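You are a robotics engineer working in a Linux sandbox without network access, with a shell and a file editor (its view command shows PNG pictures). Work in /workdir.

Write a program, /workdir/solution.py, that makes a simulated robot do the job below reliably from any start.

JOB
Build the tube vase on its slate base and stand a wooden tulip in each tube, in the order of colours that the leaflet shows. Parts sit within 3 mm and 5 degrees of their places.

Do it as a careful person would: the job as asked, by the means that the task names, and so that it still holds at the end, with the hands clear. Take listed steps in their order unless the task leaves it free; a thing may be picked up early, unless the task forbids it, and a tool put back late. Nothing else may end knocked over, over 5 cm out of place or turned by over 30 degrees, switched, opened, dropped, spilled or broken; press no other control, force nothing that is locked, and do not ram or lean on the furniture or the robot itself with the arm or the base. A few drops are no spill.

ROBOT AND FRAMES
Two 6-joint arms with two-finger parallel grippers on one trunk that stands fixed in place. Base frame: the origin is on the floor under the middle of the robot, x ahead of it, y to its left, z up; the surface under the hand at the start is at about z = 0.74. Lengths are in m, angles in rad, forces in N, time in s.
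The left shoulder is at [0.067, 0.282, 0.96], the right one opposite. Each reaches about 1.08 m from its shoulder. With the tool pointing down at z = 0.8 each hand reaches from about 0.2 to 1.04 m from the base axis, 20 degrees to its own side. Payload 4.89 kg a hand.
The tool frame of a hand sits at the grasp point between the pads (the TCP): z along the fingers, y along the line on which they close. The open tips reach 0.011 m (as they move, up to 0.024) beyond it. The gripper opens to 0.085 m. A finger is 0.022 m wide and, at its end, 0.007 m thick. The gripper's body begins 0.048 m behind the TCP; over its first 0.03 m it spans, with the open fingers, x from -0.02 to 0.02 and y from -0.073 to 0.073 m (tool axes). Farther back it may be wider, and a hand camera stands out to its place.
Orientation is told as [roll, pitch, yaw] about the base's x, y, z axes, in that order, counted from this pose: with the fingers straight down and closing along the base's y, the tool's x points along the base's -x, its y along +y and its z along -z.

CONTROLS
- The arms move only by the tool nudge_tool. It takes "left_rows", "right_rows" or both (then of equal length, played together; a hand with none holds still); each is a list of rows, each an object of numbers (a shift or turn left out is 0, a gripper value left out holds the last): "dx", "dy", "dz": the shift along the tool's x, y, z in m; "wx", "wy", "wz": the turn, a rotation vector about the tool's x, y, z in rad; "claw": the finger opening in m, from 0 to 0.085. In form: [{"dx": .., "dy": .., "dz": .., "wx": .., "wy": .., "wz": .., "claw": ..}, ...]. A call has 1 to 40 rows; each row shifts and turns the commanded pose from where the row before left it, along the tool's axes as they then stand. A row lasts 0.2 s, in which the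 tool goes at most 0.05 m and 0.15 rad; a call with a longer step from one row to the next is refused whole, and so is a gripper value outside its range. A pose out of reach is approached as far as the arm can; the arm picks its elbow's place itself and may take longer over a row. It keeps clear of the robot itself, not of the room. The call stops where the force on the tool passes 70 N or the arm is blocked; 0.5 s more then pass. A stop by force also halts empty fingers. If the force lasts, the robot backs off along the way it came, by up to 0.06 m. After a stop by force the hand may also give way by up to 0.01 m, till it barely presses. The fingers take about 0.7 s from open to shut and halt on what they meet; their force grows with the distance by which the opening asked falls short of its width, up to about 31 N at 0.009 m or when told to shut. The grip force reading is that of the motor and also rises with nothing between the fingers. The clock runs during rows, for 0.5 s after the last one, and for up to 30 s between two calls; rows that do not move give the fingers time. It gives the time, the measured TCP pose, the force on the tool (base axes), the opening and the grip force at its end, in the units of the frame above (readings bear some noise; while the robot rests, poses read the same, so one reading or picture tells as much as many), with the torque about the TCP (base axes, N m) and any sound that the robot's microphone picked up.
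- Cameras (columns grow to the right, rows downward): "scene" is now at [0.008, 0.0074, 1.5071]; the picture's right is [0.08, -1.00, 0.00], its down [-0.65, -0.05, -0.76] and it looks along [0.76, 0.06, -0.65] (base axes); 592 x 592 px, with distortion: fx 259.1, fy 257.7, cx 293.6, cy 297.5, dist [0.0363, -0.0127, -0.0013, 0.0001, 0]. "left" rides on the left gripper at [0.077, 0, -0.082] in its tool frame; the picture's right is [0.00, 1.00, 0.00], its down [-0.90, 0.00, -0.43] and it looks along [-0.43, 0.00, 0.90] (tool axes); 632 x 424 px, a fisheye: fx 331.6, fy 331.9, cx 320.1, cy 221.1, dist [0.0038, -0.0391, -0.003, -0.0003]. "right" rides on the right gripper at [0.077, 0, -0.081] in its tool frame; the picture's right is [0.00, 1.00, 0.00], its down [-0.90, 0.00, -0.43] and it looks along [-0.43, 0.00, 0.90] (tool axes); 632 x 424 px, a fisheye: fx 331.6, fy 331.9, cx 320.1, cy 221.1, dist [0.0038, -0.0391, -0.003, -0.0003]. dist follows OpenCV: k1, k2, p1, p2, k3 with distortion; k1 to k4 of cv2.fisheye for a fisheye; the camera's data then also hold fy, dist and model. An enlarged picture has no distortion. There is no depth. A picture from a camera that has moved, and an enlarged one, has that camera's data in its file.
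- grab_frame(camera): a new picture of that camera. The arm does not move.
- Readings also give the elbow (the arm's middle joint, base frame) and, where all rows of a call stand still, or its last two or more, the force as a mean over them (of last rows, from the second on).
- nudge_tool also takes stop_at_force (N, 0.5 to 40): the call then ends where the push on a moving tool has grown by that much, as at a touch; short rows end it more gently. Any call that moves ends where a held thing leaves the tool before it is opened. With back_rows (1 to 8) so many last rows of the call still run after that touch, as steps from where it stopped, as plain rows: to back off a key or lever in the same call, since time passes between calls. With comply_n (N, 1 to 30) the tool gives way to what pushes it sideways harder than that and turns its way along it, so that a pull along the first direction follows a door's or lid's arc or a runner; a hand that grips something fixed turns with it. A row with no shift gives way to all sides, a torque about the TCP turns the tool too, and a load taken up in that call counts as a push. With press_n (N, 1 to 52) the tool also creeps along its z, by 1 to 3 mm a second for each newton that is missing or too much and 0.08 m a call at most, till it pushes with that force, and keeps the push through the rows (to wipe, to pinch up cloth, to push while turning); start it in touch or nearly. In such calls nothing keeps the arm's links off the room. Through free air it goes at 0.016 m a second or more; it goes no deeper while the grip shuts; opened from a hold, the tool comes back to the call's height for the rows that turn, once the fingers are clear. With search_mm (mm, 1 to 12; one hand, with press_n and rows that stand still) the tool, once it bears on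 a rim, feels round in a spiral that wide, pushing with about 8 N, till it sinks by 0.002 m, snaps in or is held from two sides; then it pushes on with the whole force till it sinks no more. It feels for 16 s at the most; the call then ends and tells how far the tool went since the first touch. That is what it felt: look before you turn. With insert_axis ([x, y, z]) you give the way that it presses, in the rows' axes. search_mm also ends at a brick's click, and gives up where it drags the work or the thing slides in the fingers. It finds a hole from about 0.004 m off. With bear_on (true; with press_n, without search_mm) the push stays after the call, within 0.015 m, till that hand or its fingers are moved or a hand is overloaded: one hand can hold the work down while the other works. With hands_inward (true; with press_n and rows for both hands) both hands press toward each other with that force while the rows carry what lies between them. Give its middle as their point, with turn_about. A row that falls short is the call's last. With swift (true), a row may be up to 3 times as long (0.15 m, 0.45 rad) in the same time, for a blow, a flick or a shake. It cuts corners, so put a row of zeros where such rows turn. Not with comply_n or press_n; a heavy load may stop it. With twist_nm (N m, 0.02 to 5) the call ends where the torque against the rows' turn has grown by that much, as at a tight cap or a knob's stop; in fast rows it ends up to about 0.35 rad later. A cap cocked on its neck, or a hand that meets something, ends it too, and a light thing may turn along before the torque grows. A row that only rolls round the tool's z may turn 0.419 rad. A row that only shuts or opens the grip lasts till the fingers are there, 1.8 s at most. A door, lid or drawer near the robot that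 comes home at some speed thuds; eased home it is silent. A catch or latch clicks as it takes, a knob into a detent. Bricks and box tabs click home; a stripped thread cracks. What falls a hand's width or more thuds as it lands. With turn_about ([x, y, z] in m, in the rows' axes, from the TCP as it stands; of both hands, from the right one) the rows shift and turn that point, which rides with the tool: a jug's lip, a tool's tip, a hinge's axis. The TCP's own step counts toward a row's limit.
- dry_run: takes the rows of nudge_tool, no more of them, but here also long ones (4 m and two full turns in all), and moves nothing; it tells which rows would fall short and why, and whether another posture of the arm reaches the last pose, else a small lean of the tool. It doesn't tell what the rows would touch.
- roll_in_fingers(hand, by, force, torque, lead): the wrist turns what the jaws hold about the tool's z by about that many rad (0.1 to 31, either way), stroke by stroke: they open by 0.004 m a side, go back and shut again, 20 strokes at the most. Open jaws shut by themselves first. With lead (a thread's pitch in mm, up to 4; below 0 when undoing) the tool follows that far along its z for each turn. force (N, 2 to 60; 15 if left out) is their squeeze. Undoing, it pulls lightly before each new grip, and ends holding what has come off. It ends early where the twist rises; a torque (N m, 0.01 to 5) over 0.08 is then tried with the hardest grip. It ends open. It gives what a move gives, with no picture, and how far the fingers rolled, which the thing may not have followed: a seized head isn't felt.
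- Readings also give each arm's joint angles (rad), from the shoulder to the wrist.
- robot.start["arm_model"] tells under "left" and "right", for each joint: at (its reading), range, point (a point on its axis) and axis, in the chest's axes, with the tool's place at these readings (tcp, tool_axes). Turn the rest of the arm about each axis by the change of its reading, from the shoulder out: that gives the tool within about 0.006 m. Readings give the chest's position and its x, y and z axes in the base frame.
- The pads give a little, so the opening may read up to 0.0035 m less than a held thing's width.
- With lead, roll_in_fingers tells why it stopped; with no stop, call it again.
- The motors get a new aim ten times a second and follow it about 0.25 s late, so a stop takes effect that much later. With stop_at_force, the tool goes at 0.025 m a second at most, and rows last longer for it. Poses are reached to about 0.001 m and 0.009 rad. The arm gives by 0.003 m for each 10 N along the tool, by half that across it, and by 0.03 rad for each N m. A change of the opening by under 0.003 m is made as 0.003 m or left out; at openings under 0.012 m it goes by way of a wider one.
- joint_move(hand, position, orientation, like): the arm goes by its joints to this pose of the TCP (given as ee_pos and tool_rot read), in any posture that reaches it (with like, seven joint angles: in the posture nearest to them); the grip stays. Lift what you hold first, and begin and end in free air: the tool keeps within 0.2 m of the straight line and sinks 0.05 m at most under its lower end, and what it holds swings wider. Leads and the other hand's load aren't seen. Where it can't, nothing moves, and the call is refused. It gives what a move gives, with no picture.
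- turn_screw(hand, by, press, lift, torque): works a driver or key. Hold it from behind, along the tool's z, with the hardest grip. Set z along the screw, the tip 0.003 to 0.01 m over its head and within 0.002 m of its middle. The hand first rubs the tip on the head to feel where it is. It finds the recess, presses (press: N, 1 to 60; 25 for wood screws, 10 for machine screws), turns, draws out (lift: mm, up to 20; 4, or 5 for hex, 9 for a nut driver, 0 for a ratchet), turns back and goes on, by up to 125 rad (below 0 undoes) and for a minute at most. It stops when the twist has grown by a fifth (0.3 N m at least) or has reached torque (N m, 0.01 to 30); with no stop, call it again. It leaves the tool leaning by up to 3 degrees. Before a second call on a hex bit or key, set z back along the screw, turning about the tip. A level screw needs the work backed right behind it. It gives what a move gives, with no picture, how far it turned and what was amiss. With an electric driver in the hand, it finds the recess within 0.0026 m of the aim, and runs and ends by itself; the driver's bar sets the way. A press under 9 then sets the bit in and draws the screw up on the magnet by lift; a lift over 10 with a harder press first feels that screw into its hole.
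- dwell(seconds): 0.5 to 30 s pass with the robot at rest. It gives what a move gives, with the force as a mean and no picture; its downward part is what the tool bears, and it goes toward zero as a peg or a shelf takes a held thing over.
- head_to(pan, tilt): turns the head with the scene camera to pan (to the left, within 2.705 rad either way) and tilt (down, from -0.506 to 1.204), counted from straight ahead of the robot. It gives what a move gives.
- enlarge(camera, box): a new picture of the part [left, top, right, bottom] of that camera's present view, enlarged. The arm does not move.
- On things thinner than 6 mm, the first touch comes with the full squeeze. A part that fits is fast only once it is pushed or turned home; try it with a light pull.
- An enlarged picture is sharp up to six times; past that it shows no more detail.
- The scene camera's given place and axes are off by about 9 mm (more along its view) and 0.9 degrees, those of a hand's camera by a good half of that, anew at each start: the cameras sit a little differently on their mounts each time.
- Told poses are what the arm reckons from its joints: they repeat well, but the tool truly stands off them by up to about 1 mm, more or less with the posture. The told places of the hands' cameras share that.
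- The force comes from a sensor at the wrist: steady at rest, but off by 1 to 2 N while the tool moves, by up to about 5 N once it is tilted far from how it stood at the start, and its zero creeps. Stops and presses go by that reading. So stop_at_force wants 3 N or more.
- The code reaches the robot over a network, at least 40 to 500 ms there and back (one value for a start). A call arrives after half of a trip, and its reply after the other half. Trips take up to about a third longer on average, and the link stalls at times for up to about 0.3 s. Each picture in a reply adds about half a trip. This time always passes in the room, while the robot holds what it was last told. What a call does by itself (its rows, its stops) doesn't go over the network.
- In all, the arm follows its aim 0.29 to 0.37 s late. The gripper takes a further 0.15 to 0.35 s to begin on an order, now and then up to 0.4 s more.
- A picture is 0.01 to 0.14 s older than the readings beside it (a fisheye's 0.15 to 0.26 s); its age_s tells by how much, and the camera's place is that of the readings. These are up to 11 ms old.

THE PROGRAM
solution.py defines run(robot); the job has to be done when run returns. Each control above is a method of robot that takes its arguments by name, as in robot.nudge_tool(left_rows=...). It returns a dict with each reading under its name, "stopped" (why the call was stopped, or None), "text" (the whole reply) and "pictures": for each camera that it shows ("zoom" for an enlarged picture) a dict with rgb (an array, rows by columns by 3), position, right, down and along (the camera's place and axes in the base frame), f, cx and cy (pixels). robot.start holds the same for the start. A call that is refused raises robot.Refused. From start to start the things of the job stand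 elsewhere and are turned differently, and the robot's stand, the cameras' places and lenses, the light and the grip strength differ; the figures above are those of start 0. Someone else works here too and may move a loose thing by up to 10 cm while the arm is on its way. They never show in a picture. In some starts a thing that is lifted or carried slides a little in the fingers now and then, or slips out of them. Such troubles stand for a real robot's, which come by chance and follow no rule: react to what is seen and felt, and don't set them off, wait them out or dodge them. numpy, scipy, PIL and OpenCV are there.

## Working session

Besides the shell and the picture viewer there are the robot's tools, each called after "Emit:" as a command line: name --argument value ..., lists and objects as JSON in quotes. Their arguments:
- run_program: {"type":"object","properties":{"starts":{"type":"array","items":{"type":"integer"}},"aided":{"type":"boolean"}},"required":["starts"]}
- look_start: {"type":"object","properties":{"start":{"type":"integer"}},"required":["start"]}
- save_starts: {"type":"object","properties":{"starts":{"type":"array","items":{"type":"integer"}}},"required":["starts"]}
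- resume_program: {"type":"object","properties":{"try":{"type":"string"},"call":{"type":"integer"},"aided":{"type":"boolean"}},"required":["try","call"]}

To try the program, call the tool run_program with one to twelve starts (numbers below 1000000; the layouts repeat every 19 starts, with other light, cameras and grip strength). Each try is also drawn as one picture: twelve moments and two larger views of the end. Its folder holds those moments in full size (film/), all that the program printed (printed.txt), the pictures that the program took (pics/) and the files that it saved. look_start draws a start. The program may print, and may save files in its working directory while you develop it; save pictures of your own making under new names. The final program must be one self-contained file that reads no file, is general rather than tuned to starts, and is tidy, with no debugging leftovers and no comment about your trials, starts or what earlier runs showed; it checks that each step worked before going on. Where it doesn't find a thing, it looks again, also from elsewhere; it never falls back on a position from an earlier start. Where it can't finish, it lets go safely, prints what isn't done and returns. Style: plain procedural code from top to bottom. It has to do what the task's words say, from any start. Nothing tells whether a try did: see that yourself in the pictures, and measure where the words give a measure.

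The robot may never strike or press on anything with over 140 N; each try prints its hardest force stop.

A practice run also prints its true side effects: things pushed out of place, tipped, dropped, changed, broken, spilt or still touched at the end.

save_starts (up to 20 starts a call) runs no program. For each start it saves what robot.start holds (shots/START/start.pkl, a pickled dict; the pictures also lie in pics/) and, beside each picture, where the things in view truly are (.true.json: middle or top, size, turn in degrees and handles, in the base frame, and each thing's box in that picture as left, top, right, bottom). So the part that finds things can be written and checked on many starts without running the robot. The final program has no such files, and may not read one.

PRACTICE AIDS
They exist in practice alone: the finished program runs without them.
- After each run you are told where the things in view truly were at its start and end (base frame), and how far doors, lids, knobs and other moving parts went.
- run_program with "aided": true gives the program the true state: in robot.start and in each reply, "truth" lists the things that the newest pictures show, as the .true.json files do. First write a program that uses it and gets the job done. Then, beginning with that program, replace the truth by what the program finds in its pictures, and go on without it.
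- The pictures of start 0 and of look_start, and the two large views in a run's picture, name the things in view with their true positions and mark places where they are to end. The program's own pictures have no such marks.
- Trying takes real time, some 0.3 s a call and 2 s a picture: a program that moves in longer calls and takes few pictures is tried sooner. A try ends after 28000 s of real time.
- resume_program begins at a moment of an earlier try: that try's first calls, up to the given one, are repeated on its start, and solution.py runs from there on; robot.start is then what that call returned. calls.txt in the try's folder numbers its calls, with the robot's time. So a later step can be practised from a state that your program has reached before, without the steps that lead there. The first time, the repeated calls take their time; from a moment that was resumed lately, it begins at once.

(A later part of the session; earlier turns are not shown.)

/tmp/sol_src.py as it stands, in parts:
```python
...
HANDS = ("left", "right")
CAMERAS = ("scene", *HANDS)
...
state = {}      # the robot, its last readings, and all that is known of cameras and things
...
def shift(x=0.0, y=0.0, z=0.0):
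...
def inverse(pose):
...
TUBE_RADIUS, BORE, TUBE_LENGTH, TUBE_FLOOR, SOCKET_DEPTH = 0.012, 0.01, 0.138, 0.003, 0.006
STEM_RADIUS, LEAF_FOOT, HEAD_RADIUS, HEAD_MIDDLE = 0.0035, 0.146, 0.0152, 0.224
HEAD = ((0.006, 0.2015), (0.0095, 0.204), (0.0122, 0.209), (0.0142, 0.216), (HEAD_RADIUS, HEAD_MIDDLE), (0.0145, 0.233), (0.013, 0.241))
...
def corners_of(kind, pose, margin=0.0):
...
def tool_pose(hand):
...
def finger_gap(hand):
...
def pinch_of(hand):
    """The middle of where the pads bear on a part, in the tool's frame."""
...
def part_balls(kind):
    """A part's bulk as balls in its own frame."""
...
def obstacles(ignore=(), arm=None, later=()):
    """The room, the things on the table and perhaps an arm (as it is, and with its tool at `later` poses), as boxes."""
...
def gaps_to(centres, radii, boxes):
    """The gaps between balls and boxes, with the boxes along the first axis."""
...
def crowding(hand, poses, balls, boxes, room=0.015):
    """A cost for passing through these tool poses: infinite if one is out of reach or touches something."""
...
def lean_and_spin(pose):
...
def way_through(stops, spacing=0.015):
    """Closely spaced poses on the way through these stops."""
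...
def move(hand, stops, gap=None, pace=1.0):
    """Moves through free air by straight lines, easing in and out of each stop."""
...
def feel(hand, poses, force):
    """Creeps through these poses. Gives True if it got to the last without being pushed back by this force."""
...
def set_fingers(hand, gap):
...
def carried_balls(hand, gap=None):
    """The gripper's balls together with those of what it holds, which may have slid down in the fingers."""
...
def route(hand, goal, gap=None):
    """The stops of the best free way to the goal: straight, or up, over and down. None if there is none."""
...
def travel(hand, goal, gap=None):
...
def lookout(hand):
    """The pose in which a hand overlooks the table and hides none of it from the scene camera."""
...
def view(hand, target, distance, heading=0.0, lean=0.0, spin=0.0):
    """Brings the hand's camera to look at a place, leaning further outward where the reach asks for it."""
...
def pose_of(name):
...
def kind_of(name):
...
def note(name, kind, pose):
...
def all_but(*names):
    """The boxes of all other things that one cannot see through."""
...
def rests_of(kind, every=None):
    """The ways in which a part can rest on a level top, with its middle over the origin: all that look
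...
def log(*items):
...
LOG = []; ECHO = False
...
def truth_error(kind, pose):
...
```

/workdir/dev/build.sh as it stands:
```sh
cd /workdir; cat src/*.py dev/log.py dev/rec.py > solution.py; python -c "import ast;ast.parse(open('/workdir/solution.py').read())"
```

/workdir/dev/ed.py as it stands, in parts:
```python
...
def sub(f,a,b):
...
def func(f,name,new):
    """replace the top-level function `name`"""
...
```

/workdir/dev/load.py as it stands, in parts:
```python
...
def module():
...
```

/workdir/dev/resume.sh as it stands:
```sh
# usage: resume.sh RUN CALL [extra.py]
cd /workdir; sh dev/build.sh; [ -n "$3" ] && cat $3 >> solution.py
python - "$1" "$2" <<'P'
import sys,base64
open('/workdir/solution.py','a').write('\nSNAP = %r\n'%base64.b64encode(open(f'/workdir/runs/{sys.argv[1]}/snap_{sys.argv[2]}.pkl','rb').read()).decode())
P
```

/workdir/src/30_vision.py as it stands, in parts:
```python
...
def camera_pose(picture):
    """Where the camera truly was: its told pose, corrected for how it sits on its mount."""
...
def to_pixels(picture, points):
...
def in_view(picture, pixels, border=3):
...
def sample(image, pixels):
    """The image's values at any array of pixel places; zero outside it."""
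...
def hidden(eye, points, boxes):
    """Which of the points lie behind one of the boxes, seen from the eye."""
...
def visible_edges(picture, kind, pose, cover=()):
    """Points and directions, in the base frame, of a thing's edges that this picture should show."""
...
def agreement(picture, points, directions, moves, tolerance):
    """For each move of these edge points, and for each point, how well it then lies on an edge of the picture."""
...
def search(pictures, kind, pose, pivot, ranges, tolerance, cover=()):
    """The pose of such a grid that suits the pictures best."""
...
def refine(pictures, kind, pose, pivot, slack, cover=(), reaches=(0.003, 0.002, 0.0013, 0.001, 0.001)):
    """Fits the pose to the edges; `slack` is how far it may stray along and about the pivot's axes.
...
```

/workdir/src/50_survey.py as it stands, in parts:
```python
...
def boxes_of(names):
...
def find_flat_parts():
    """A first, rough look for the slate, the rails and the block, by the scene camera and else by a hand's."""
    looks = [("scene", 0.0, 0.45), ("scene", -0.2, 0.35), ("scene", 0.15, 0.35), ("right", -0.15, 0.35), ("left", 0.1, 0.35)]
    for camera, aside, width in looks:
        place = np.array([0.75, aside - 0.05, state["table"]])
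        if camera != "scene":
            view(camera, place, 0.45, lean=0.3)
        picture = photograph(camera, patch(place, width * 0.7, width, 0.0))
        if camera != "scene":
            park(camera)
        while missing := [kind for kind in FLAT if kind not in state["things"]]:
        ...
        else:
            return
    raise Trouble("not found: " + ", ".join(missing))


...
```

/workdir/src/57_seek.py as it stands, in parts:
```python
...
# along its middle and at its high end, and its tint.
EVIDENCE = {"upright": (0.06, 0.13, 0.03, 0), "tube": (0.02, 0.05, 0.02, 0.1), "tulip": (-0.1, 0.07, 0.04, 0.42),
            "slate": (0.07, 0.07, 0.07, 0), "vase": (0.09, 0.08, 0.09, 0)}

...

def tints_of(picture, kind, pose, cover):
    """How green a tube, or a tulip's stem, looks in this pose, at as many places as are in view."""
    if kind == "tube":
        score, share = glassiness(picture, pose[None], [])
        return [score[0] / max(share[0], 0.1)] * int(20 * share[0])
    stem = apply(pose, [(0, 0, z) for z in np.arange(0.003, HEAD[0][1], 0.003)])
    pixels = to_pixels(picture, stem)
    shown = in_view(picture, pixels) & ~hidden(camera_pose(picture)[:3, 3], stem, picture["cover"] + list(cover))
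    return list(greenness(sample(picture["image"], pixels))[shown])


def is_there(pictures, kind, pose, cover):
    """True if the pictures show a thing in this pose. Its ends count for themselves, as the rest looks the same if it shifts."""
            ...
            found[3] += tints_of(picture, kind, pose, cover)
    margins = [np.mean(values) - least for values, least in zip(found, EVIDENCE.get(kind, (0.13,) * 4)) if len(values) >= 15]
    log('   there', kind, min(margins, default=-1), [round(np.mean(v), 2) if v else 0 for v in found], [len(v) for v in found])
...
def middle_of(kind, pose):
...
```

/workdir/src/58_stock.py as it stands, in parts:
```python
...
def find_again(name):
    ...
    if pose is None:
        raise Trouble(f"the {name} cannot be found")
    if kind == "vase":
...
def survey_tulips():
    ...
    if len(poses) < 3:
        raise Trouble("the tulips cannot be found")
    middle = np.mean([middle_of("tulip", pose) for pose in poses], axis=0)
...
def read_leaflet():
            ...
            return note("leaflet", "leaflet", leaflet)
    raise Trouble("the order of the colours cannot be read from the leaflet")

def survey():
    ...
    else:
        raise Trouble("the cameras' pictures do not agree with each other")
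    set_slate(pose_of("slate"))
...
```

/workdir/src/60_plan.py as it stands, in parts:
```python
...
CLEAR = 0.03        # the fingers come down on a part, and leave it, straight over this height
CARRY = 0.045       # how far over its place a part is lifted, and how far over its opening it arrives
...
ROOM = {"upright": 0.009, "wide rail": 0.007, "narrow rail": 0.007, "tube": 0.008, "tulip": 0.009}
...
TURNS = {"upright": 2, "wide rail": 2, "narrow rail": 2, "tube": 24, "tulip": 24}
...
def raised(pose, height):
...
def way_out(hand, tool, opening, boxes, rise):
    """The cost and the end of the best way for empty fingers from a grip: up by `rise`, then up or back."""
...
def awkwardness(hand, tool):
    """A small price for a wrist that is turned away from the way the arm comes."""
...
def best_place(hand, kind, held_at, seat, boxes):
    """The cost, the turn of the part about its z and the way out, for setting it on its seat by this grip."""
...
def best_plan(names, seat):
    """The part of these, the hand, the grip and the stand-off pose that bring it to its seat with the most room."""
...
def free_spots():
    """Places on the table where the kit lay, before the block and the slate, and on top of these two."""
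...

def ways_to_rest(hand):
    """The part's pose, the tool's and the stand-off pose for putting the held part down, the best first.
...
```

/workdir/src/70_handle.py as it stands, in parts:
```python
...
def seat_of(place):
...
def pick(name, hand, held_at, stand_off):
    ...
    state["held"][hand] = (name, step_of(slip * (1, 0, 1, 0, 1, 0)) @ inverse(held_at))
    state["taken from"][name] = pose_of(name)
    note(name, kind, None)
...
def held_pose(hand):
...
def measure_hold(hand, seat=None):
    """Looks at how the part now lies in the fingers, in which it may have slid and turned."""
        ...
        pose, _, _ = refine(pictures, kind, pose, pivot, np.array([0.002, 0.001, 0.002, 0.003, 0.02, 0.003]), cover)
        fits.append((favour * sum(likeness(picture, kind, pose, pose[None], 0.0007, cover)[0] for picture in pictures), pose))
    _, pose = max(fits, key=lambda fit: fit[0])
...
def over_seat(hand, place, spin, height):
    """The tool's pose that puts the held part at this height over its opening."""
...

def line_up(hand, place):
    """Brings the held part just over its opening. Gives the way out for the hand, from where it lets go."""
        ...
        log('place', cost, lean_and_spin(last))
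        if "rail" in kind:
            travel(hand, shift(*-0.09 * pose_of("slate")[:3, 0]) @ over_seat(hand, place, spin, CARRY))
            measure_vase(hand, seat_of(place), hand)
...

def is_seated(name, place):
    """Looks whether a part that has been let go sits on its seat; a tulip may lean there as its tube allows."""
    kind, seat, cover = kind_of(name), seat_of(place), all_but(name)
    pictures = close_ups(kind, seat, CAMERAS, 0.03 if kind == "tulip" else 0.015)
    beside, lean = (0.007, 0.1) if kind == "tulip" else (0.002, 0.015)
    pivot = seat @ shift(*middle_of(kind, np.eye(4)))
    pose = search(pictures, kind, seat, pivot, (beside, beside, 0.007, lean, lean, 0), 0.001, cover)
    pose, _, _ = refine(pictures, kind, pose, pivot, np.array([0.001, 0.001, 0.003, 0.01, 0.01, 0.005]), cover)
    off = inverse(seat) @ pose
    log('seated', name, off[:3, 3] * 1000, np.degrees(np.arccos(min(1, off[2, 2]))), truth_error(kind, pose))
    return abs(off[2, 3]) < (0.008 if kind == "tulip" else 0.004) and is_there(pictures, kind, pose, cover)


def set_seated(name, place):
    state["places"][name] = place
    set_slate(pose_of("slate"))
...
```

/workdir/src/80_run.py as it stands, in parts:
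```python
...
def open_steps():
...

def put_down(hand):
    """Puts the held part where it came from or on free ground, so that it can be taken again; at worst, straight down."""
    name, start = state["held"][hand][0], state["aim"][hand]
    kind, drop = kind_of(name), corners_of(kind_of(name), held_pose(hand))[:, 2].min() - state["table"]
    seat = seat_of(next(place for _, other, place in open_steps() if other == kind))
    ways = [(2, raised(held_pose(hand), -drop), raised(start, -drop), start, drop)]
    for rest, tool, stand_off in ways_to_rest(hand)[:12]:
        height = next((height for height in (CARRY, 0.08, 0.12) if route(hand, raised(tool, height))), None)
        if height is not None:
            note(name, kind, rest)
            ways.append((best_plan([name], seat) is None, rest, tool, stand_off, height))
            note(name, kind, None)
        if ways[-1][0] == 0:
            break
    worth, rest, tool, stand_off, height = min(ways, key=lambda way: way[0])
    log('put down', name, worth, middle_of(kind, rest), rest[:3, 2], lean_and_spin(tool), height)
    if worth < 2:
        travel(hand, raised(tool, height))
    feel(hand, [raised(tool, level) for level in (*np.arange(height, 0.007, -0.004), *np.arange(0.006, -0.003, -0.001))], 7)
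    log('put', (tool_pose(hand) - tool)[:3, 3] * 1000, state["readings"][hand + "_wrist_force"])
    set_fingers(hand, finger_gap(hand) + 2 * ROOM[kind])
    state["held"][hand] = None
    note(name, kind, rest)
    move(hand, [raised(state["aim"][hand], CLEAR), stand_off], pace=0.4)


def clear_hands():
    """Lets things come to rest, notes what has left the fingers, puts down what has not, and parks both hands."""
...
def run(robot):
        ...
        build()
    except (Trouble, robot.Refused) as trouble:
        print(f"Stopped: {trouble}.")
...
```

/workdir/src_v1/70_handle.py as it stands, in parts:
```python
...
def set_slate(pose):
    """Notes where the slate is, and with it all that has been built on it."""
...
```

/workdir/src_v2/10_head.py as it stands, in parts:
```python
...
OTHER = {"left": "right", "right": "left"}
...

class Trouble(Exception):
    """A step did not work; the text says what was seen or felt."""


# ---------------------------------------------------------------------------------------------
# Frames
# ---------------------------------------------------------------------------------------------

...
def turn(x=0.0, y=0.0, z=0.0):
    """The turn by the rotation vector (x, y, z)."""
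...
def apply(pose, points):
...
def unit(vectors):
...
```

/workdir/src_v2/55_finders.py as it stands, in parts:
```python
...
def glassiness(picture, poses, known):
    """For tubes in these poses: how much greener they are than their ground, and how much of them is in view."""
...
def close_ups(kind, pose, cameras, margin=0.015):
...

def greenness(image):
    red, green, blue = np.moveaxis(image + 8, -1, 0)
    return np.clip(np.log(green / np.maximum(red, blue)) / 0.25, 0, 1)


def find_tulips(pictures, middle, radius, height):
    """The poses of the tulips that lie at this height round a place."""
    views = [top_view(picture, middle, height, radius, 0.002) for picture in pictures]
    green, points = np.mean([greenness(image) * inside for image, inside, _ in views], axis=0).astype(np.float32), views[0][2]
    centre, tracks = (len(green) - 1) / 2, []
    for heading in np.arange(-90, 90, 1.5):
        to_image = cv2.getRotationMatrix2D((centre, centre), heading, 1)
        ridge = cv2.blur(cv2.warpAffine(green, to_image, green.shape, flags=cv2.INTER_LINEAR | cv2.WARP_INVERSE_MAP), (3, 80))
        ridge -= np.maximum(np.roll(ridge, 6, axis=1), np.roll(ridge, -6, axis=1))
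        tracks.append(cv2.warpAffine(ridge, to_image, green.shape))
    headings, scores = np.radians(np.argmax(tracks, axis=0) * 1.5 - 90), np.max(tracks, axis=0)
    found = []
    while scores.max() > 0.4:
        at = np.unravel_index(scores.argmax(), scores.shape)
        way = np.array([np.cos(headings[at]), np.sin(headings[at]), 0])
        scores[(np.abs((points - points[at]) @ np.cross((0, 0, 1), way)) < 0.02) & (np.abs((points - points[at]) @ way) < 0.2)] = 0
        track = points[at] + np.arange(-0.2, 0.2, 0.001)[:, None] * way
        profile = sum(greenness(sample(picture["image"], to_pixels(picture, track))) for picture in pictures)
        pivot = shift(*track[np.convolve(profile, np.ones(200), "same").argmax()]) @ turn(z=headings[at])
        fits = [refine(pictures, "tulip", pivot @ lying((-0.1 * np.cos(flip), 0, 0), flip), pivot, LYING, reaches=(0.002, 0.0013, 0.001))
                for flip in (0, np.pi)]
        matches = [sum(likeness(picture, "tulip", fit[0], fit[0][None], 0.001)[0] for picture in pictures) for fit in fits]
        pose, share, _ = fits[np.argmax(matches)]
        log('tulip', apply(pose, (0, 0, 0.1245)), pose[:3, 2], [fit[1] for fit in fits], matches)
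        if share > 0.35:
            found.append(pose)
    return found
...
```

```bash
cd /workdir/dev && cat > /tmp/e.py <<'E'
from ed import *
func('30_vision.py','likeness','''
def greenness(image):
    red, green, blue = np.moveaxis(image + 8, -1, 0)
    return np.clip(np.log(green / np.maximum(red, blue)) / 0.25, 0, 1)


def stem_tints(picture, guess, poses, cover, spacing):
    """For each of many poses of a tulip near a guess, how green the picture is along what it shows of the stem."""
    heights = np.arange(0.003, HEAD[0][1], spacing)[:, None]
    stem = guess[:3, 3] + heights * guess[:3, 2]
    shown = in_view(picture, to_pixels(picture, stem)) & ~hidden(camera_pose(picture)[:3, 3], stem, picture["cover"] + list(cover))
    if "green" not in picture:
        picture["green"] = greenness(picture["image"])
    if not shown.any():
        return np.zeros((len(poses), 0))
    return sample(picture["green"], to_pixels(picture, poses[:, None, :3, 3] + heights[shown] * poses[:, None, :3, 2]))


def likeness(picture, kind, guess, poses, tolerance, cover=()):
    """For each of many poses near a guess, how well the shape's edges lie on the picture's, and a tulip's stem on green."""
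    points, directions = visible_edges(picture, kind, guess, cover)
    if len(points) < 20:
        return np.zeros(len(poses))
    pick, scores = slice(None, None, 1 + len(points) // 220), []
    for batch in np.array_split(poses, 1 + len(poses) // 2000):
        scores.append(agreement(picture, points[pick], directions[pick], batch @ inverse(guess), tolerance).mean(axis=1))
        if kind == "tulip":
            tints = stem_tints(picture, guess, batch, cover, 0.008)
            scores[-1] += 0.2 * (tints - 0.5).sum(axis=1) / max(8, tints.shape[1])
    return np.concatenate(scores)
''')
func('55_finders.py','greenness','')
func('57_seek.py','tints_of','''
def tints_of(picture, kind, pose, cover):
    """How green a tube, or a tulip's stem, looks in this pose, at as many places as are in view."""
    if kind == "tulip":
        return list(stem_tints(picture, pose, pose[None], cover, 0.003)[0])
    score, share = glassiness(picture, pose[None], [])
    return [score[0] / max(share[0], 0.1)] * int(20 * share[0])
''')
sub('57_seek.py','"tube": (0.02, 0.05, 0.02, 0.1)','"tube": (0.02, 0.035, 0.02, 0.14)')
sub('57_seek.py','"vase": (0.09, 0.08, 0.09, 0)','"vase": (0.07, 0.08, 0.07, 0)')
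sub('57_seek.py','(0.13,) * 4','(0.12,) * 4')
func('70_handle.py','is_seated','''
def is_seated(name, place):
    """Looks whether a part that has been let go sits on its seat. A tulip may lean, and shows only above its tube."""
    kind, seat, cover = kind_of(name), seat_of(place), all_but(name)
    pictures = close_ups(kind, seat, CAMERAS, 0.03 if kind == "tulip" else 0.015)
    pivot, beside, lean, tolerance = seat @ shift(*middle_of(kind, np.eye(4))), 0.002, 0.015, 0.001
    if kind == "tulip":
        cover.append((seat @ shift(z=TUBE_LENGTH / 2), np.array([0.02, 0.02, TUBE_LENGTH / 2]), 0))
        pivot, beside, lean, tolerance = seat @ shift(z=TUBE_LENGTH), 0.008, 0.11, 0.0014
    pose = search(pictures, kind, seat, pivot, (beside, beside, 0.007, lean, lean, 0), tolerance, cover)
    pose, _, _ = refine(pictures, kind, pose, pivot, np.array([0.001, 0.001, 0.003, 0.01, 0.01, 0.005]), cover)
    off = inverse(seat) @ pose
    log('seated', name, off[:3, 3] * 1000, np.degrees(np.arccos(min(1, off[2, 2]))), truth_error(kind, pose))
    return abs(off[2, 3]) < (0.008 if kind == "tulip" else 0.004) and is_there(pictures, kind, pose, cover)
''')
E
PYTHONPATH=. python /tmp/e.py; cat > g3.py <<'E'
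# replay seated-tulip checks offline
from load import *
import re,multiprocessing as mp,time
def go(run):
    m=module(); m.ECHO=False; out=[]
    L=[re.match(r'#(\d+) seated (tulip \d)',l) for l in open(f'/workdir/runs/{run}/log.txt')]
    L=[(int(x[1]),x[2]) for x in L if x][:14]
    P={p['call']:p for p in pictures(m,run,limit=L[-1][0],only={c-k for c,_ in L for k in range(3)})}
    snaps=sorted(int(f.split('_')[-1][:-4]) for f in glob.glob(f'/workdir/runs/{run}/snap_*.pkl'))
    fin=pickle.load(open(f'/workdir/runs/{run}/state.pkl','rb'))
    S={s:pickle.load(open(f'/workdir/runs/{run}/snap_{s}.pkl','rb')) for s in snaps}
    allp={}
    for s in snaps: allp.update(S[s]['places'])
    allp.update(fin['places'])
    for c,name in L:
        s=max(x for x in snaps if x<c); m.state.update(pickle.loads(pickle.dumps(S[s]))); m.state['truth']=P[c]['truth']
        if name not in allp: continue
        if c>s+45: m.state['places'].update(allp)
        m.state['places'][name]=allp[name]
        m.set_slate(fin['things']['slate']['pose'] if c>s+45 else m.pose_of('slate'))
        m.close_ups=lambda *a:[P[c-2],P[c-1],P[c]]
        t=time.time(); ok=m.is_seated(name,allp[name]); out.append(f'{run} {c} {ok} {time.time()-t:.1f}s '+' | '.join(x[3:] for x in m.LOG[-2:]))
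        y=allp[name][1,3]+0.048
        if c<=s+45 and y<0.1:
            pl=allp[name].copy(); pl[1,3]=y; m.note('x','tulip',None); ok=m.is_seated('x',pl); out.append(f'      EMPTY {ok} '+m.LOG[-1][3:]) if ok or ' there' in m.LOG[-1] and float(m.LOG[-1].split('[')[0].split()[-1])>-0.1 else None
    return out
if __name__=='__main__':
    cv2.setNumThreads(1)
    for o in mp.Pool(2).map(go,sys.argv[1:],1): print('\n'.join(o))
E
OMP_NUM_THREADS=1 timeout 570 python g3.py 019_start39 019_start83 019_start44 018_start80 2>&1 | cut -c1-200
```

```text
019_start39 499 True 1.5s 1 seated tulip 4 [2.618 -4.538 2.154] 3.799 E(1.9 0.2 1.0 tilt 4) | 1    there tulip 0.1117 [0 0.18 0.3 0.95] [0 90 198 66]
019_start39 537 True 1.5s 9 seated tulip 1 [2.076 -9.025 2.808] 4.821 E(0.5 -1.4 1.4 tilt 4) | 9    there tulip 0.07576 [0 0.16 0.12 0.97] [0 90 198 66]
019_start39 575 True 1.5s 7 seated tulip 5 [-11.89 -3.763 1.928] 6.334 E(-1.5 0.2 0.2 tilt 4) | 7    there tulip 0.1118 [0 0.18 0.28 0.96] [0 89 165 66]
019_start39 613 True 1.5s 5 seated tulip 3 [-3.029 -4.822 1.342] 4.324 E(-0.7 0.8 -0.0 tilt 4) | 5    there tulip 0.125 [0 0.19 0.23 0.9] [0 88 174 65]
019_start39 651 True 1.5s 3 seated tulip 2 [4.468 0.1832 2.954] 1.177 E(1.1 0.0 0.9 tilt 2) | 3    there tulip 0.1273 [0 0.2 0.31 0.8] [0 88 169 67]
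019_start39 661 True 1.6s 3 seated tulip 2 [2.365 2.577 1.193] 1.105 E(-0.0 1.1 0.1 tilt 2) | 3    there tulip 0.1398 [0 0.21 0.25 0.77] [0 90 166 66]
019_start39 664 True 1.6s 3 seated tulip 3 [-3.675 -2.429 -0.3489] 4.182 E(-1.1 1.9 -0.8 tilt 4) | 3    there tulip 0.1589 [0 0.23 0.22 0.87] [0 84 172 63]
019_start39 667 True 1.3s 3 seated tulip 5 [-9.628 0.0389 0.2193] 5.983 E(-0.7 1.4 -0.6 tilt 4) | 3    there tulip 0.1422 [0 0.21 0.25 0.97] [0 86 166 63]
019_start39 670 True 0.9s 3 seated tulip 1 [8.502 -4.086 2.217] 3.736 E(2.7 0.3 1.9 tilt 4) | 3    there tulip 0.1465 [0 0.22 0.22 0.81] [0 60 110 44]
019_start39 673 True 1.1s 3 seated tulip 4 [4.278 -0.7574 1.413] 2.778 E(2.0 1.7 1.2 tilt 4) | 3    there tulip 0.1365 [0 0.21 0.25 0.93] [0 60 132 44]
019_start39 676 True 1.1s 3 seated tulip 4 [4.231 -0.8441 1.433] 2.79 E(1.9 1.6 1.2 tilt 4) | 3    there tulip 0.1347 [0 0.2 0.25 0.93] [0 60 132 44]
019_start39 679 True 1.0s 3 seated tulip 1 [8.446 -4.052 2.199] 3.72 E(2.7 0.3 1.8 tilt 4) | 3    there tulip 0.1461 [0 0.22 0.22 0.82] [0 60 110 44]
019_start39 797 True 1.4s 3 seated tulip 2 [-3.344 2.068 0.8913] 2.94 E(-1.6 1.2 -0.4 tilt 2) | 3    there tulip 0.127 [0 0.2 0.26 0.76] [0 90 166 66]
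019_start39 800 True 1.5s 3 seated tulip 3 [-0.225 -1.348 -0.146] 3.471 E(0.2 2.0 -0.5 tilt 4) | 3    there tulip 0.1633 [0 0.23 0.2 0.86] [0 86 172 66]
019_start83 493 True 1.5s 5 seated tulip 2 [3.502 -4.011 0.6555] 3.473 E(1.9 -0.0 -0.2 tilt 3) | 5    there tulip 0.09914 [0 0.17 0.25 0.95] [0 88 198 64]
019_start83 531 True 1.5s 3 seated tulip 5 [-0.643 -7.632 2.044] 4.879 E(0.6 -0.4 1.1 tilt 5) | 3    there tulip 0.0803 [0 0.15 0.12 0.97] [0 89 198 66]
019_start83 569 True 1.5s 1 seated tulip 4 [-3.928 -2.834 0.9997] 3.974 E(1.1 0.1 0.2 tilt 3) | 1    there tulip 0.1273 [0 0.2 0.22 0.95] [0 90 182 66]
019_start83 607 True 1.6s 9 seated tulip 3 [-0.9097 -5.978 1.065] 4.567 E(0.8 0.1 0.3 tilt 5) | 9    there tulip 0.1048 [0 0.17 0.22 0.97] [0 88 198 65]
019_start83 645 True 1.6s 7 seated tulip 1 [-5.119 1.045 1.001] 1.725 E(-0.5 0.1 0.6 tilt 2) | 7    there tulip 0.07815 [0 0.15 0.2 0.91] [0 88 198 65]
019_start83 655 True 1.6s 7 seated tulip 1 [-5.875 3.274 -0.0603] 2.195 E(-0.3 0.1 -0.2 tilt 2) | 7    there tulip 0.09219 [0 0.16 0.18 0.88] [0 90 198 66]
019_start83 658 True 1.6s 7 seated tulip 3 [4.959 -1.991 1.109] 3.61 E(3.4 0.8 0.8 tilt 5) | 7    there tulip 0.1317 [0 0.2 0.17 0.93] [0 90 198 66]
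019_start83 661 True 1.5s 7 seated tulip 4 [-1.716 -1.473 1.328] 3.239 E(1.0 0.5 1.1 tilt 3) | 7    there tulip 0.07727 [0 0.15 0.21 0.92] [0 90 198 66]
019_start83 664 True 1.4s 7 seated tulip 5 [2.494 -1.962 1.538] 3.32 E(2.4 0.5 1.3 tilt 5) | 7    there tulip 0.09031 [0 0.2 0.13 0.91] [0 90 185 66]
019_start83 667 True 1.6s 7 seated tulip 2 [5.435 -5.116 1.036] 4.285 E(2.7 -0.8 0.6 tilt 3) | 7    there tulip 0.1215 [0 0.19 0.2 0.95] [0 90 198 66]
019_start44 453 True 1.5s 5 seated tulip 4 [-0.1268 -3.272 1.692] 3.564 E(-0.4 0.9 -0.4 tilt 4) | 5    there tulip 0.1347 [0 0.2 0.29 0.96] [0 88 198 65]
019_start44 491 True 1.6s 3 seated tulip 3 [4.146 -5.793 1.985] 3.246 E(1.8 -0.3 -0.0 tilt 4) | 3    there tulip 0.1148 [0 0.18 0.16 0.97] [0 90 190 66]
019_start44 529 True 1.5s 1 seated tulip 5 [-2.768 -5.539 2.373] 4.572 E(0.1 -0.3 0.3 tilt 5) | 1    there tulip 0.121 [0 0.19 0.28 0.97] [0 90 181 66]
019_start44 567 True 1.5s 9 seated tulip 1 [3.117 0.4095 2.553] 3.768 E(-0.7 -0.5 0.6 tilt 4) | 9    there tulip 0.1458 [0 0.22 0.27 0.95] [0 90 192 66]
019_start44 605 True 1.4s 7 seated tulip 2 [0.508 0.7009 1.944] 2.118 E(0.2 0.8 -0.7 tilt 2) | 7    there tulip 0.1356 [0 0.21 0.32 0.94] [0 88 198 65]
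019_start44 615 True 1.4s 7 seated tulip 2 [1.169 1.671 0.6455] 2.077 E(1.0 0.9 -2.0 tilt 2) | 7    there tulip 0.1711 [0 0.24 0.27 0.86] [0 90 198 66]
019_start44 618 True 1.4s 7 seated tulip 1 [2.616 0.7766 -1.201] 3.217 E(-0.4 -0.4 -2.9 tilt 4) | 7    there tulip 0.1264 [0 0.2 0.22 0.92] [0 84 192 63]
019_start44 621 True 1.5s 7 seated tulip 5 [1.697 -4.875 2.024] 3.81 E(1.8 -0.4 0.2 tilt 5) | 7    there tulip 0.1517 [0 0.22 0.24 0.88] [0 90 198 66]
019_start44 624 True 1.4s 7 seated tulip 3 [-8.856 1.995 0.6346] 5.493 E(-1.2 1.0 -1.5 tilt 4) | 7    there tulip 0.1072 [0 0.18 0.15 0.93] [0 90 185 66]
019_start44 627 True 1.1s 7 seated tulip 4 [2.149 -3.711 1.347] 3.621 E(0.7 0.4 -0.4 tilt 4) | 7    there tulip 0.1395 [0 0.21 0.24 0.93] [0 60 132 44]
018_start80 419 True 1.5s 4 seated tulip 4 [5.5 -6.247 1.678] 4.603 E(0.9 -0.4 0.7 tilt 4) | 4    there tulip 0.162 [0 0.23 0.29 0.93] [0 90 192 66]
018_start80 454 True 1.5s 9 seated tulip 3 [0.6575 -5.319 2.172] 4.096 E(-0.1 0.2 1.3 tilt 4) | 9    there tulip 0.1041 [0 0.2 0.14 0.94] [0 90 198 66]
018_start80 490 True 1.5s 4 seated tulip 5 [4.255 -3.44 2.041] 2.71 E(1.3 0.5 1.3 tilt 3) | 4    there tulip 0.1239 [0 0.19 0.26 0.96] [0 90 198 66]
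018_start80 523 True 1.5s 0 seated tulip 2 [-6.033 5.455 1.622] 5.408 E(-2.2 0.5 0.5 tilt 4) | 0    there tulip 0.08857 [0 0.16 0.17 0.95] [0 90 167 66]
018_start80 558 True 1.5s 3 seated tulip 1 [2.732 -0.1877 1.909] 3.194 E(-0.6 1.2 1.1 tilt 4) | 3    there tulip 0.1325 [0 0.2 0.29 0.83] [0 88 192 65]
018_start80 592 True 1.0s 3 seated tulip 4 [6.737 -7.539 2.305] 5.093 E(1.3 -0.5 1.3 tilt 4) | 3    there tulip 0.1425 [0 0.21 0.25 0.89] [0 60 126 44]
018_start80 595 True 1.4s 3 seated tulip 3 [-0.8472 -5.559 2.926] 4.693 E(-0.8 0.4 2.0 tilt 4) | 3    there tulip 0.1182 [0 0.19 0.21 0.94] [0 90 143 66]
018_start80 598 True 1.5s 3 seated tulip 5 [5.645 2.274 2.617] 0.7256 E(0.4 1.5 2.1 tilt 3) | 3    there tulip 0.1358 [0 0.21 0.2 0.91] [0 90 181 69]
018_start80 601 True 1.5s 3 seated tulip 2 [5.032 2.174 1.583] 2.821 E(0.7 0.0 0.9 tilt 4) | 3    there tulip 0.1334 [0 0.2 0.2 0.95] [0 90 161 66]
018_start80 604 True 1.5s 3 seated tulip 1 [1.567 -1.079 -0.1638] 3.102 E(-0.8 0.9 -0.9 tilt 4) | 3    there tulip 0.17 [0 0.24 0.27 0.83] [0 87 186 66]
```

```bash
cd /workdir/dev && cat > /tmp/e.py <<'E'
from ed import *
sub('10_head.py','''class Trouble(Exception):
    """A step did not work; the text says what was seen or felt."""
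''','''class Trouble(Exception):
    """A step did not work; the text says what was seen or felt."""


class Impasse(Exception):
    """The job cannot go on; the text says why."""
''')
sub('58_stock.py','raise Trouble(f"the {name} cannot be found")','raise Impasse(f"the {name} cannot be found")')
sub('58_stock.py','raise Trouble("the tulips cannot be found")','raise Impasse("the tulips cannot be found")')
sub('58_stock.py','raise Trouble("the order of','raise Impasse("the order of')
sub('58_stock.py','''raise Trouble("the cameras' pictures''','''raise Impasse("the cameras' pictures''')
sub('50_survey.py','raise Trouble("not found: "','raise Impasse("not found: "')
sub('80_run.py','except (Trouble, robot.Refused) as trouble:','except (Trouble, Impasse, robot.Refused) as trouble:')
func('60_plan.py','ways_to_rest','''
def swung(hand, angle):
    """How the held part lies in the fingers once it has turned between the pads by this angle."""
    return pinch_of(hand) @ turn(y=angle) @ inverse(pinch_of(hand)) @ state["held"][hand][1]


def way_down(hand, tool, swing):
    """The last poses up to this one. For a swing, the tulip's lower end stays on the ground, which turns it in the fingers."""
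    end = min([(0, 0, 0), (0, 0, HEAD_MIDDLE)], key=lambda end: apply(tool @ swung(hand, 0.0), end)[2])
    places = [apply(tool @ swung(hand, angle), end) for angle in np.linspace(0, swing, 1 + int(abs(swing) / 0.03))]
    return [shift(*places[-1] - place) @ tool for place in places]


def best_spot(hand, rest, hold, boxes):
    """The cost, the part's pose, the tool's and the stand-off pose for resting the held part like this on free ground."""
    kind = kind_of(state["held"][hand][0])
    spins = [rest @ turn(z=2 * np.pi * step / TURNS[kind]) for step in range(TURNS[kind])]
    rest = min(spins, key=lambda pose: round((pose @ inverse(hold))[2, 2], 3))
    load, best = part_balls(kind), (np.inf, None, None, None)
    for part in [shift(*place) @ rest for place in free_spots()]:
        tool = part @ inverse(hold)
        if tool[2, 2] < -0.3 and corners_of(kind, part)[:, 0].min() > state["near bound"] - 0.005:
            cost = awkwardness(hand, tool) + 0.5 * (part[2, 2] < 0.7)
            cost += crowding(hand, [raised(tool, 0.008)], np.c_[apply(hold, load[:, :3]), load[:, 3]], boxes, room=0.03)
            if cost < best[0]:
                leaving, stand_off = way_out(hand, tool, finger_gap(hand) + 2 * ROOM[kind], boxes, CLEAR)
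                best = min(best, (cost + leaving, part, tool, stand_off), key=lambda option: option[0])
    return best


def ways_to_rest(hand):
    """The part's pose, the tool's last poses and the stand-off pose for putting the held part down, the best first."""
    name, boxes, options = state["held"][hand][0], obstacles(), []
    kind, (origin, taken_at) = kind_of(name), state["taken from"][name]
    for swing in (0.0, -0.3, 0.3, -0.6, 0.6, -0.9, 0.9) if kind == "tulip" else (0.0,):
        found = [best_spot(hand, rest, swung(hand, swing), boxes) for rest in rests_of(kind, 30)]
        for height in (0.0, 0.014):
            tool = raised(origin @ inverse(swung(hand, swing)), height)
            cost, stand_off = way_out(hand, tool, finger_gap(hand) + 2 * ROOM[kind], boxes, CLEAR)
            found.append((cost + 40 * height - 3, origin, tool, stand_off))
        options += [(cost + 3 * abs(swing), part, way_down(hand, tool, swing), stand_off)
                    for cost, part, tool, stand_off in found if cost < np.inf]
    options.sort(key=lambda option: option[0])
    log('rests', [(round(option[0], 1), len(option[2])) for option in options[:12]])
    return [option[1:] for option in options[:12]] + [(origin, [taken_at], raised(taken_at, 0.08))]
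''')
func('80_run.py','put_down','''
def put_down(hand):
    """Puts the held part where it came from or on free ground, so that it can be taken again; at worst, straight down."""
    name, start = state["held"][hand][0], state["aim"][hand]
    kind, drop = kind_of(name), corners_of(kind_of(name), held_pose(hand))[:, 2].min() - state["table"]
    seat = seat_of(next(place for _, other, place in open_steps() if other == kind))
    ways = [(2, raised(held_pose(hand), -drop), [raised(start, -drop)], start, drop)]
    for rest, poses, stand_off in ways_to_rest(hand):
        height = next((height for height in (CARRY, 0.08, 0.12, 0.18) if route(hand, raised(poses[0], height))), None)
        if height is not None:
            note(name, kind, rest)
            ways.append((best_plan([name], seat) is None, rest, poses, stand_off, height))
            note(name, kind, None)
        if ways[-1][0] == 0:
            break
    worth, rest, poses, stand_off, height = min(ways, key=lambda way: way[0])
    log('put down', name, worth, middle_of(kind, rest), rest[:3, 2], lean_and_spin(poses[-1]), len(poses), height)
    if worth < 2:
        travel(hand, raised(poses[0], height))
    descent = [raised(poses[0], level) for level in (*np.arange(height, 0.007, -0.004), *np.arange(0.006, 0.0, -0.001))]
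    feel(hand, descent + poses + [raised(poses[-1], level) for level in (-0.001, -0.002)], 7 if len(poses) == 1 else 15)
    log('put', (tool_pose(hand) - poses[-1])[:3, 3] * 1000, state["readings"][hand + "_wrist_force"])
    set_fingers(hand, finger_gap(hand) + 2 * ROOM[kind])
    state["held"][hand] = None
    note(name, kind, rest)
    move(hand, [raised(state["aim"][hand], CLEAR), stand_off], pace=0.4)
''')
sub('70_handle.py','state["taken from"][name] = pose_of(name)','state["taken from"][name] = (pose_of(name), tool)')
sub('70_handle.py','''def line_up(hand, place):''','''def stand_up(hand, goal):
    """Turns a lying part upright, as high as the goal but well back from the vase, and looks how it is held then."""
    start = state["aim"][hand]
    inward = unit(state["shoulder"][hand][:2] - start[:2, 3])
    for pull, share in itertools.product((0.1, 0.05, 0.0), (1.0, 0.7)):
        via = shift(*share * (start - goal)[:2, 3] + pull * inward) @ goal
        if crowding(hand, [via], carried_balls(hand), obstacles(arm=OTHER[hand])) < 1 and route(hand, via):
            travel(hand, via)
            return measure_hold(hand)


def line_up(hand, place):''')
sub('70_handle.py','''        if "rail" in kind:
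            travel(''','''        if held_pose(hand)[2, 2] < 0.7:
            stand_up(hand, over_seat(hand, place, spin, CARRY))
        if "rail" in kind:
            travel(''')
E
PYTHONPATH=. python /tmp/e.py; cat > g4.py <<'E'
# clearance of swung tulips on the carry, from snapshots
from load import *
import multiprocessing as mp
def go(f):
    m=module(); m.ECHO=False; m.state.update(pickle.load(open(f,'rb'))); S=m.state; S.setdefault('tried',[])
    st=m.open_steps()
    if not st or st[0][1]!='tulip': return ''
    _,kind,place=st[0]; out=[]
    poses={h:m.lookout(h) for h in m.HANDS}; gap={'left':0.0077,'right':0.085}
    m.tool_pose=lambda h:poses[h]; m.finger_gap=lambda h:gap[h]
    vase=[np.array(c) for c in zip(*m.boxes_of(['slate',*[n for n in S['places'] if m.kind_of(n)!='tulip']]))]; load=m.part_balls('tulip')
    for name in [n for n in m.TULIPS if n not in S['places']][:5]:
        S['held']={'left':None,'right':None}
        plan=m.best_plan([name],m.seat_of(place))
        if plan is None: out.append(name+' NOPLAN'); continue
        _,hand,at,_=plan; P=m.pose_of(name); poses[hand]=S['aim'][hand]=m.raised(P@at,0.045); S['held'][hand]=(name,m.inverse(at)); m.note(name,'tulip',None)
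        way=[poses[hand]]
        def mv(h,stops,gap=None,pace=1): way.extend(stops); poses[h]=S['aim'][h]=stops[-1]
        m.move=mv; m.measure_hold=lambda h:None
        cost,spin,_=m.best_place(hand,'tulip',at,m.seat_of(place),m.obstacles()); goal=m.over_seat(hand,place,spin,0.045)
        m.stand_up(hand,goal); n=len(way); first=m.way_through(way) if n>1 else np.array(way)
        g=min(m.gaps_to(m.apply(T@m.swung(hand,sw)@m.shift(z=sl),load[:,:3]),load[:,3],vase).min() for T in first for sw in (0,.4,.8,1.3) for sl in (0,.07))
        m.travel(hand,goal)
        out.append('%s y%.2f n%d/%d back %.2f gap %.0f'%(hand[0],P[1,3],n,len(way),way[0][0,3]-way[n-1][0,3],g*1000)); m.note(name,'tulip',P); poses[hand]=m.lookout(hand)
    return f.split('/')[-2]+' '+' | '.join(out)
if __name__=='__main__':
    cv2.setNumThreads(1)
    F=[f for r in sys.argv[1:] for f in sorted(glob.glob(f'/workdir/runs/{r}/snap_*.pkl'))]
    for o in mp.Pool(2).map(go,F,1):
        if o: print(o)
E
OMP_NUM_THREADS=1 timeout 570 python g4.py 019_start0 019_start83 019_start44 018_start80 2>&1 | cut -c1-220
```

```text
019_start0 l y0.32 n2/3 back 0.07 gap 35 | l y0.27 n2/3 back 0.10 gap 55 | l y0.37 n2/3 back 0.07 gap 102 | l y0.22 n2/3 back 0.10 gap 41 | l y0.42 n2/3 back 0.07 gap 143
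019_start0 l y0.32 n2/3 back 0.07 gap 42 | l y0.27 n2/3 back 0.10 gap 54 | l y0.22 n2/3 back 0.10 gap 41 | l y0.42 n2/3 back 0.07 gap 116
019_start0 l y0.32 n2/3 back 0.08 gap 50 | l y0.22 n2/3 back 0.10 gap 42 | l y0.42 n2/3 back 0.08 gap 126
019_start0 l y0.32 n2/3 back 0.08 gap 58 | l y0.22 n2/3 back 0.10 gap 42
019_start83 l y0.35 n2/3 back 0.10 gap 131 | l y0.40 n2/3 back 0.07 gap 97 | l y0.25 n2/3 back 0.10 gap 39 | l y0.45 n2/3 back 0.07 gap 138 | l y0.30 n2/3 back 0.10 gap 85
019_start83 l y0.35 n2/3 back 0.07 gap 39 | l y0.25 n2/3 back 0.10 gap 39 | l y0.45 n2/3 back 0.07 gap 112 | l y0.30 n2/3 back 0.10 gap 53
019_start83 l y0.35 n2/3 back 0.08 gap 47 | l y0.25 n2/3 back 0.10 gap 39 | l y0.45 n2/3 back 0.07 gap 121
019_start83 l y0.35 n2/3 back 0.08 gap 55 | l y0.25 n2/3 back 0.10 gap 39
019_start83 l y0.35 n2/3 back 0.08 gap 60
019_start44 l y0.23 n2/3 back 0.10 gap 12 | l y0.33 n2/3 back 0.07 gap 34 | l y0.28 n2/3 back 0.07 gap -1 | l y0.38 n2/3 back 0.07 gap 68 | l y0.43 n2/3 back 0.07 gap 141
019_start44 l y0.23 n2/3 back 0.10 gap 12 | l y0.33 n2/3 back 0.07 gap 41 | l y0.28 n2/3 back 0.07 gap 5 | l y0.43 n2/3 back 0.07 gap 116
019_start44 l y0.23 n2/3 back 0.10 gap 12 | l y0.33 n2/3 back 0.07 gap 50 | l y0.43 n1/2 back 0.00 gap 261
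019_start44 l y0.23 n2/3 back 0.10 gap 12 | l y0.33 n2/3 back 0.07 gap 58
019_start44 l y0.33 n2/3 back 0.07 gap 63
018_start80 l y0.30 n2/3 back 0.09 gap 46 | l y0.20 n2/3 back 0.10 gap 5 | l y0.25 n2/3 back 0.09 gap 22 | l y0.35 n2/3 back 0.09 gap 77 | l y0.40 n2/3 back 0.09 gap 147
018_start80 l y0.30 n2/3 back 0.09 gap 53 | l y0.20 n2/3 back 0.10 gap -11 | l y0.25 n2/3 back 0.09 gap 25 | l y0.40 n2/3 back 0.09 gap 121
018_start80 l y0.30 n2/3 back 0.09 gap 59 | l y0.20 n2/3 back 0.10 gap -11 | l y0.40 n1/3 back 0.00 gap 240
018_start80 l y0.30 n2/3 back 0.09 gap 66 | l y0.20 n2/3 back 0.10 gap -11
018_start80 l y0.30 n2/3 back 0.09 gap 70
```

```bash
cd /workdir && sed -n 505,516p runs/018_start0/calls.txt | cut -c1-150; grep -E "^#(49[6-9]|5[01][0-9]) " runs/018_start0/log.txt | cut -c1-200; cat > dev/x5.py <<'E'

_add_part = add_part
def add_part(kind, place):
    global add_part
    add_part = _add_part
    name = "tulip 3"
    _, hand, at, _ = best_plan([name], seat_of(place))
    state["aim"] = {h: tool_pose(h) for h in HANDS}
    state["held"][hand] = (name, inverse(at)); state["taken from"][name] = (pose_of(name), pose_of(name) @ at); note(name, kind, None)
    measure_hold(hand, seat_of(place))
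E
sh dev/resume.sh 018_start0 496 dev/x5.py
```

```text
505 851.4 s nudge_tool
506 852.5 s nudge_tool
507 853.7 s nudge_tool
508 854.8 s nudge_tool
509 857.4 s nudge_tool
510 859.1 s nudge_tool
511 860.9 s nudge_tool
512 869.1 s nudge_tool
513 873.7 s nudge_tool
514 873.8 s enlarge
515 874.0 s enlarge
516 879.1 s nudge_tool
#496 seated tulip 5 [1.928 -1.551 1.989] 2.761 0.5478 E(0.4 1.6 0.2 tilt 3)
#496 snapshot
#496 plan 0.7296 (tulip 3 left) ([-0.0025 0.2213 0] 0.01132)
#499 spot tulip 3 [-1.013 0.554 0.0021 -0 -0.0004 11.91] 0.6348 E(-0.2 2.5 -1.5 tilt 90)
#504 spot tulip 3 [-1.001 -0.0561 0.0031 -0 -0.0003 -1.948] 0.6541 E(-1.2 2.4 -1.5 tilt 90)
#510 gap 0.0077 30.7 [-0.4 0.2 -1.1]
#511 place 0.6009 ([-0.222 -1.333 0] -0.1649)
#512 watch 1.42 [0.7784 -0.1621 1.141] ([0.7833 -0.6216 0] 0.9)
#515   side [-0.2146 0.3489 -0.0454] 0.7551
#515 hold tulip 3 [8.195 0.9208 17.49 0.5033 -258.9 0.1946] 0.4618 [0.0708 0.0894] E(-50.1 9.2 -47.3 tilt 72) E(-39.4 8.4 -29.1 tilt 72)
#516 place 0.4548 ([-0.6952 -0.843 0] -0.689)
#517 watch 0.9951 [0.7648 -0.1259 1.052] ([0.7833 -0.6216 0] 1.107e-17)
```

Emit:
resume_program --try "018_start0" --call 513 --aided true

```text
start 0: the program ran to its end; ended at 1100 s after 147 calls; force stops 0; side effects: none; picture: runs/020_start0/film.png
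truly, at the start (base frame, m): slate base middle [0.812, -0.001, 0.752], turned -85.0 degrees; oak upright middle [0.733, -0.255, 0.822], turned -90.0 degrees; oak upright middle [0.733, -0.335, 0.822], turned -90.0 degrees; wide rail middle [0.582, -0.011, 0.746], turned -79.0 degrees; narrow rail middle [0.69, -0.01, 0.746], turned -91.0 degrees; glass tube middle [0.928, -0.416, 0.809], turned 147.0 degrees; wooden tulip middle [0.706, 0.317, 0.77], turned -89.0 degrees; glass tube middle [0.567, -0.292, 0.809], turned -15.0 degrees; wooden tulip middle [0.708, 0.217, 0.77], turned -89.0 degrees; glass tube middle [0.964, -0.171, 0.809], turned 4.0 degrees; wooden tulip middle [0.704, 0.417, 0.77], turned -89.0 degrees; glass tube middle [1.011, -0.11, 0.809], turned 21.0 degrees; wooden tulip middle [0.707, 0.267, 0.77], turned -89.0 degrees; glass tube middle [0.909, -0.313, 0.809], turned 136.0 degrees; wooden tulip middle [0.705, 0.367, 0.77], turned -89.0 degrees; tulip rest middle [0.704, 0.318, 0.756], turned -89.0 degrees
truly, at the end (base frame, m): slate base middle [0.812, -0.001, 0.752], turned -85.0 degrees; oak upright middle [0.824, -0.135, 0.814], turned -85.0 degrees; oak upright middle [0.799, 0.132, 0.814], turned -85.0 degrees; wide rail middle [0.811, -0.001, 0.806], turned -85.0 degrees; narrow rail middle [0.811, -0.001, 0.866], turned -84.0 degrees; glass tube middle [0.803, 0.095, 0.827], turned -163.0 degrees; wooden tulip middle [0.805, 0.098, 0.886], turned -117.0 degrees; glass tube middle [0.821, -0.096, 0.827], turned 95.0 degrees; wooden tulip middle [0.808, 0.05, 0.886], turned -156.0 degrees; glass tube middle [0.806, 0.047, 0.827], turned 39.0 degrees; wooden tulip middle [0.814, 0.003, 0.887], turned -127.0 degrees; glass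 tube middle [0.816, -0.049, 0.827], turned 56.0 degrees; wooden tulip middle [0.818, -0.046, 0.886], turned -101.0 degrees; glass tube middle [0.811, 0.0, 0.827], turned -174.0 degrees; wooden tulip middle [0.821, -0.092, 0.886], turned -87.0 degrees; dipping dish middle [0.676, -0.516, 0.756], turned 180.0 degrees
Trouble: the tulip 3 does not lie in the fingers as it should.
The vase is built and the tulips stand in the leaflet's order.
```

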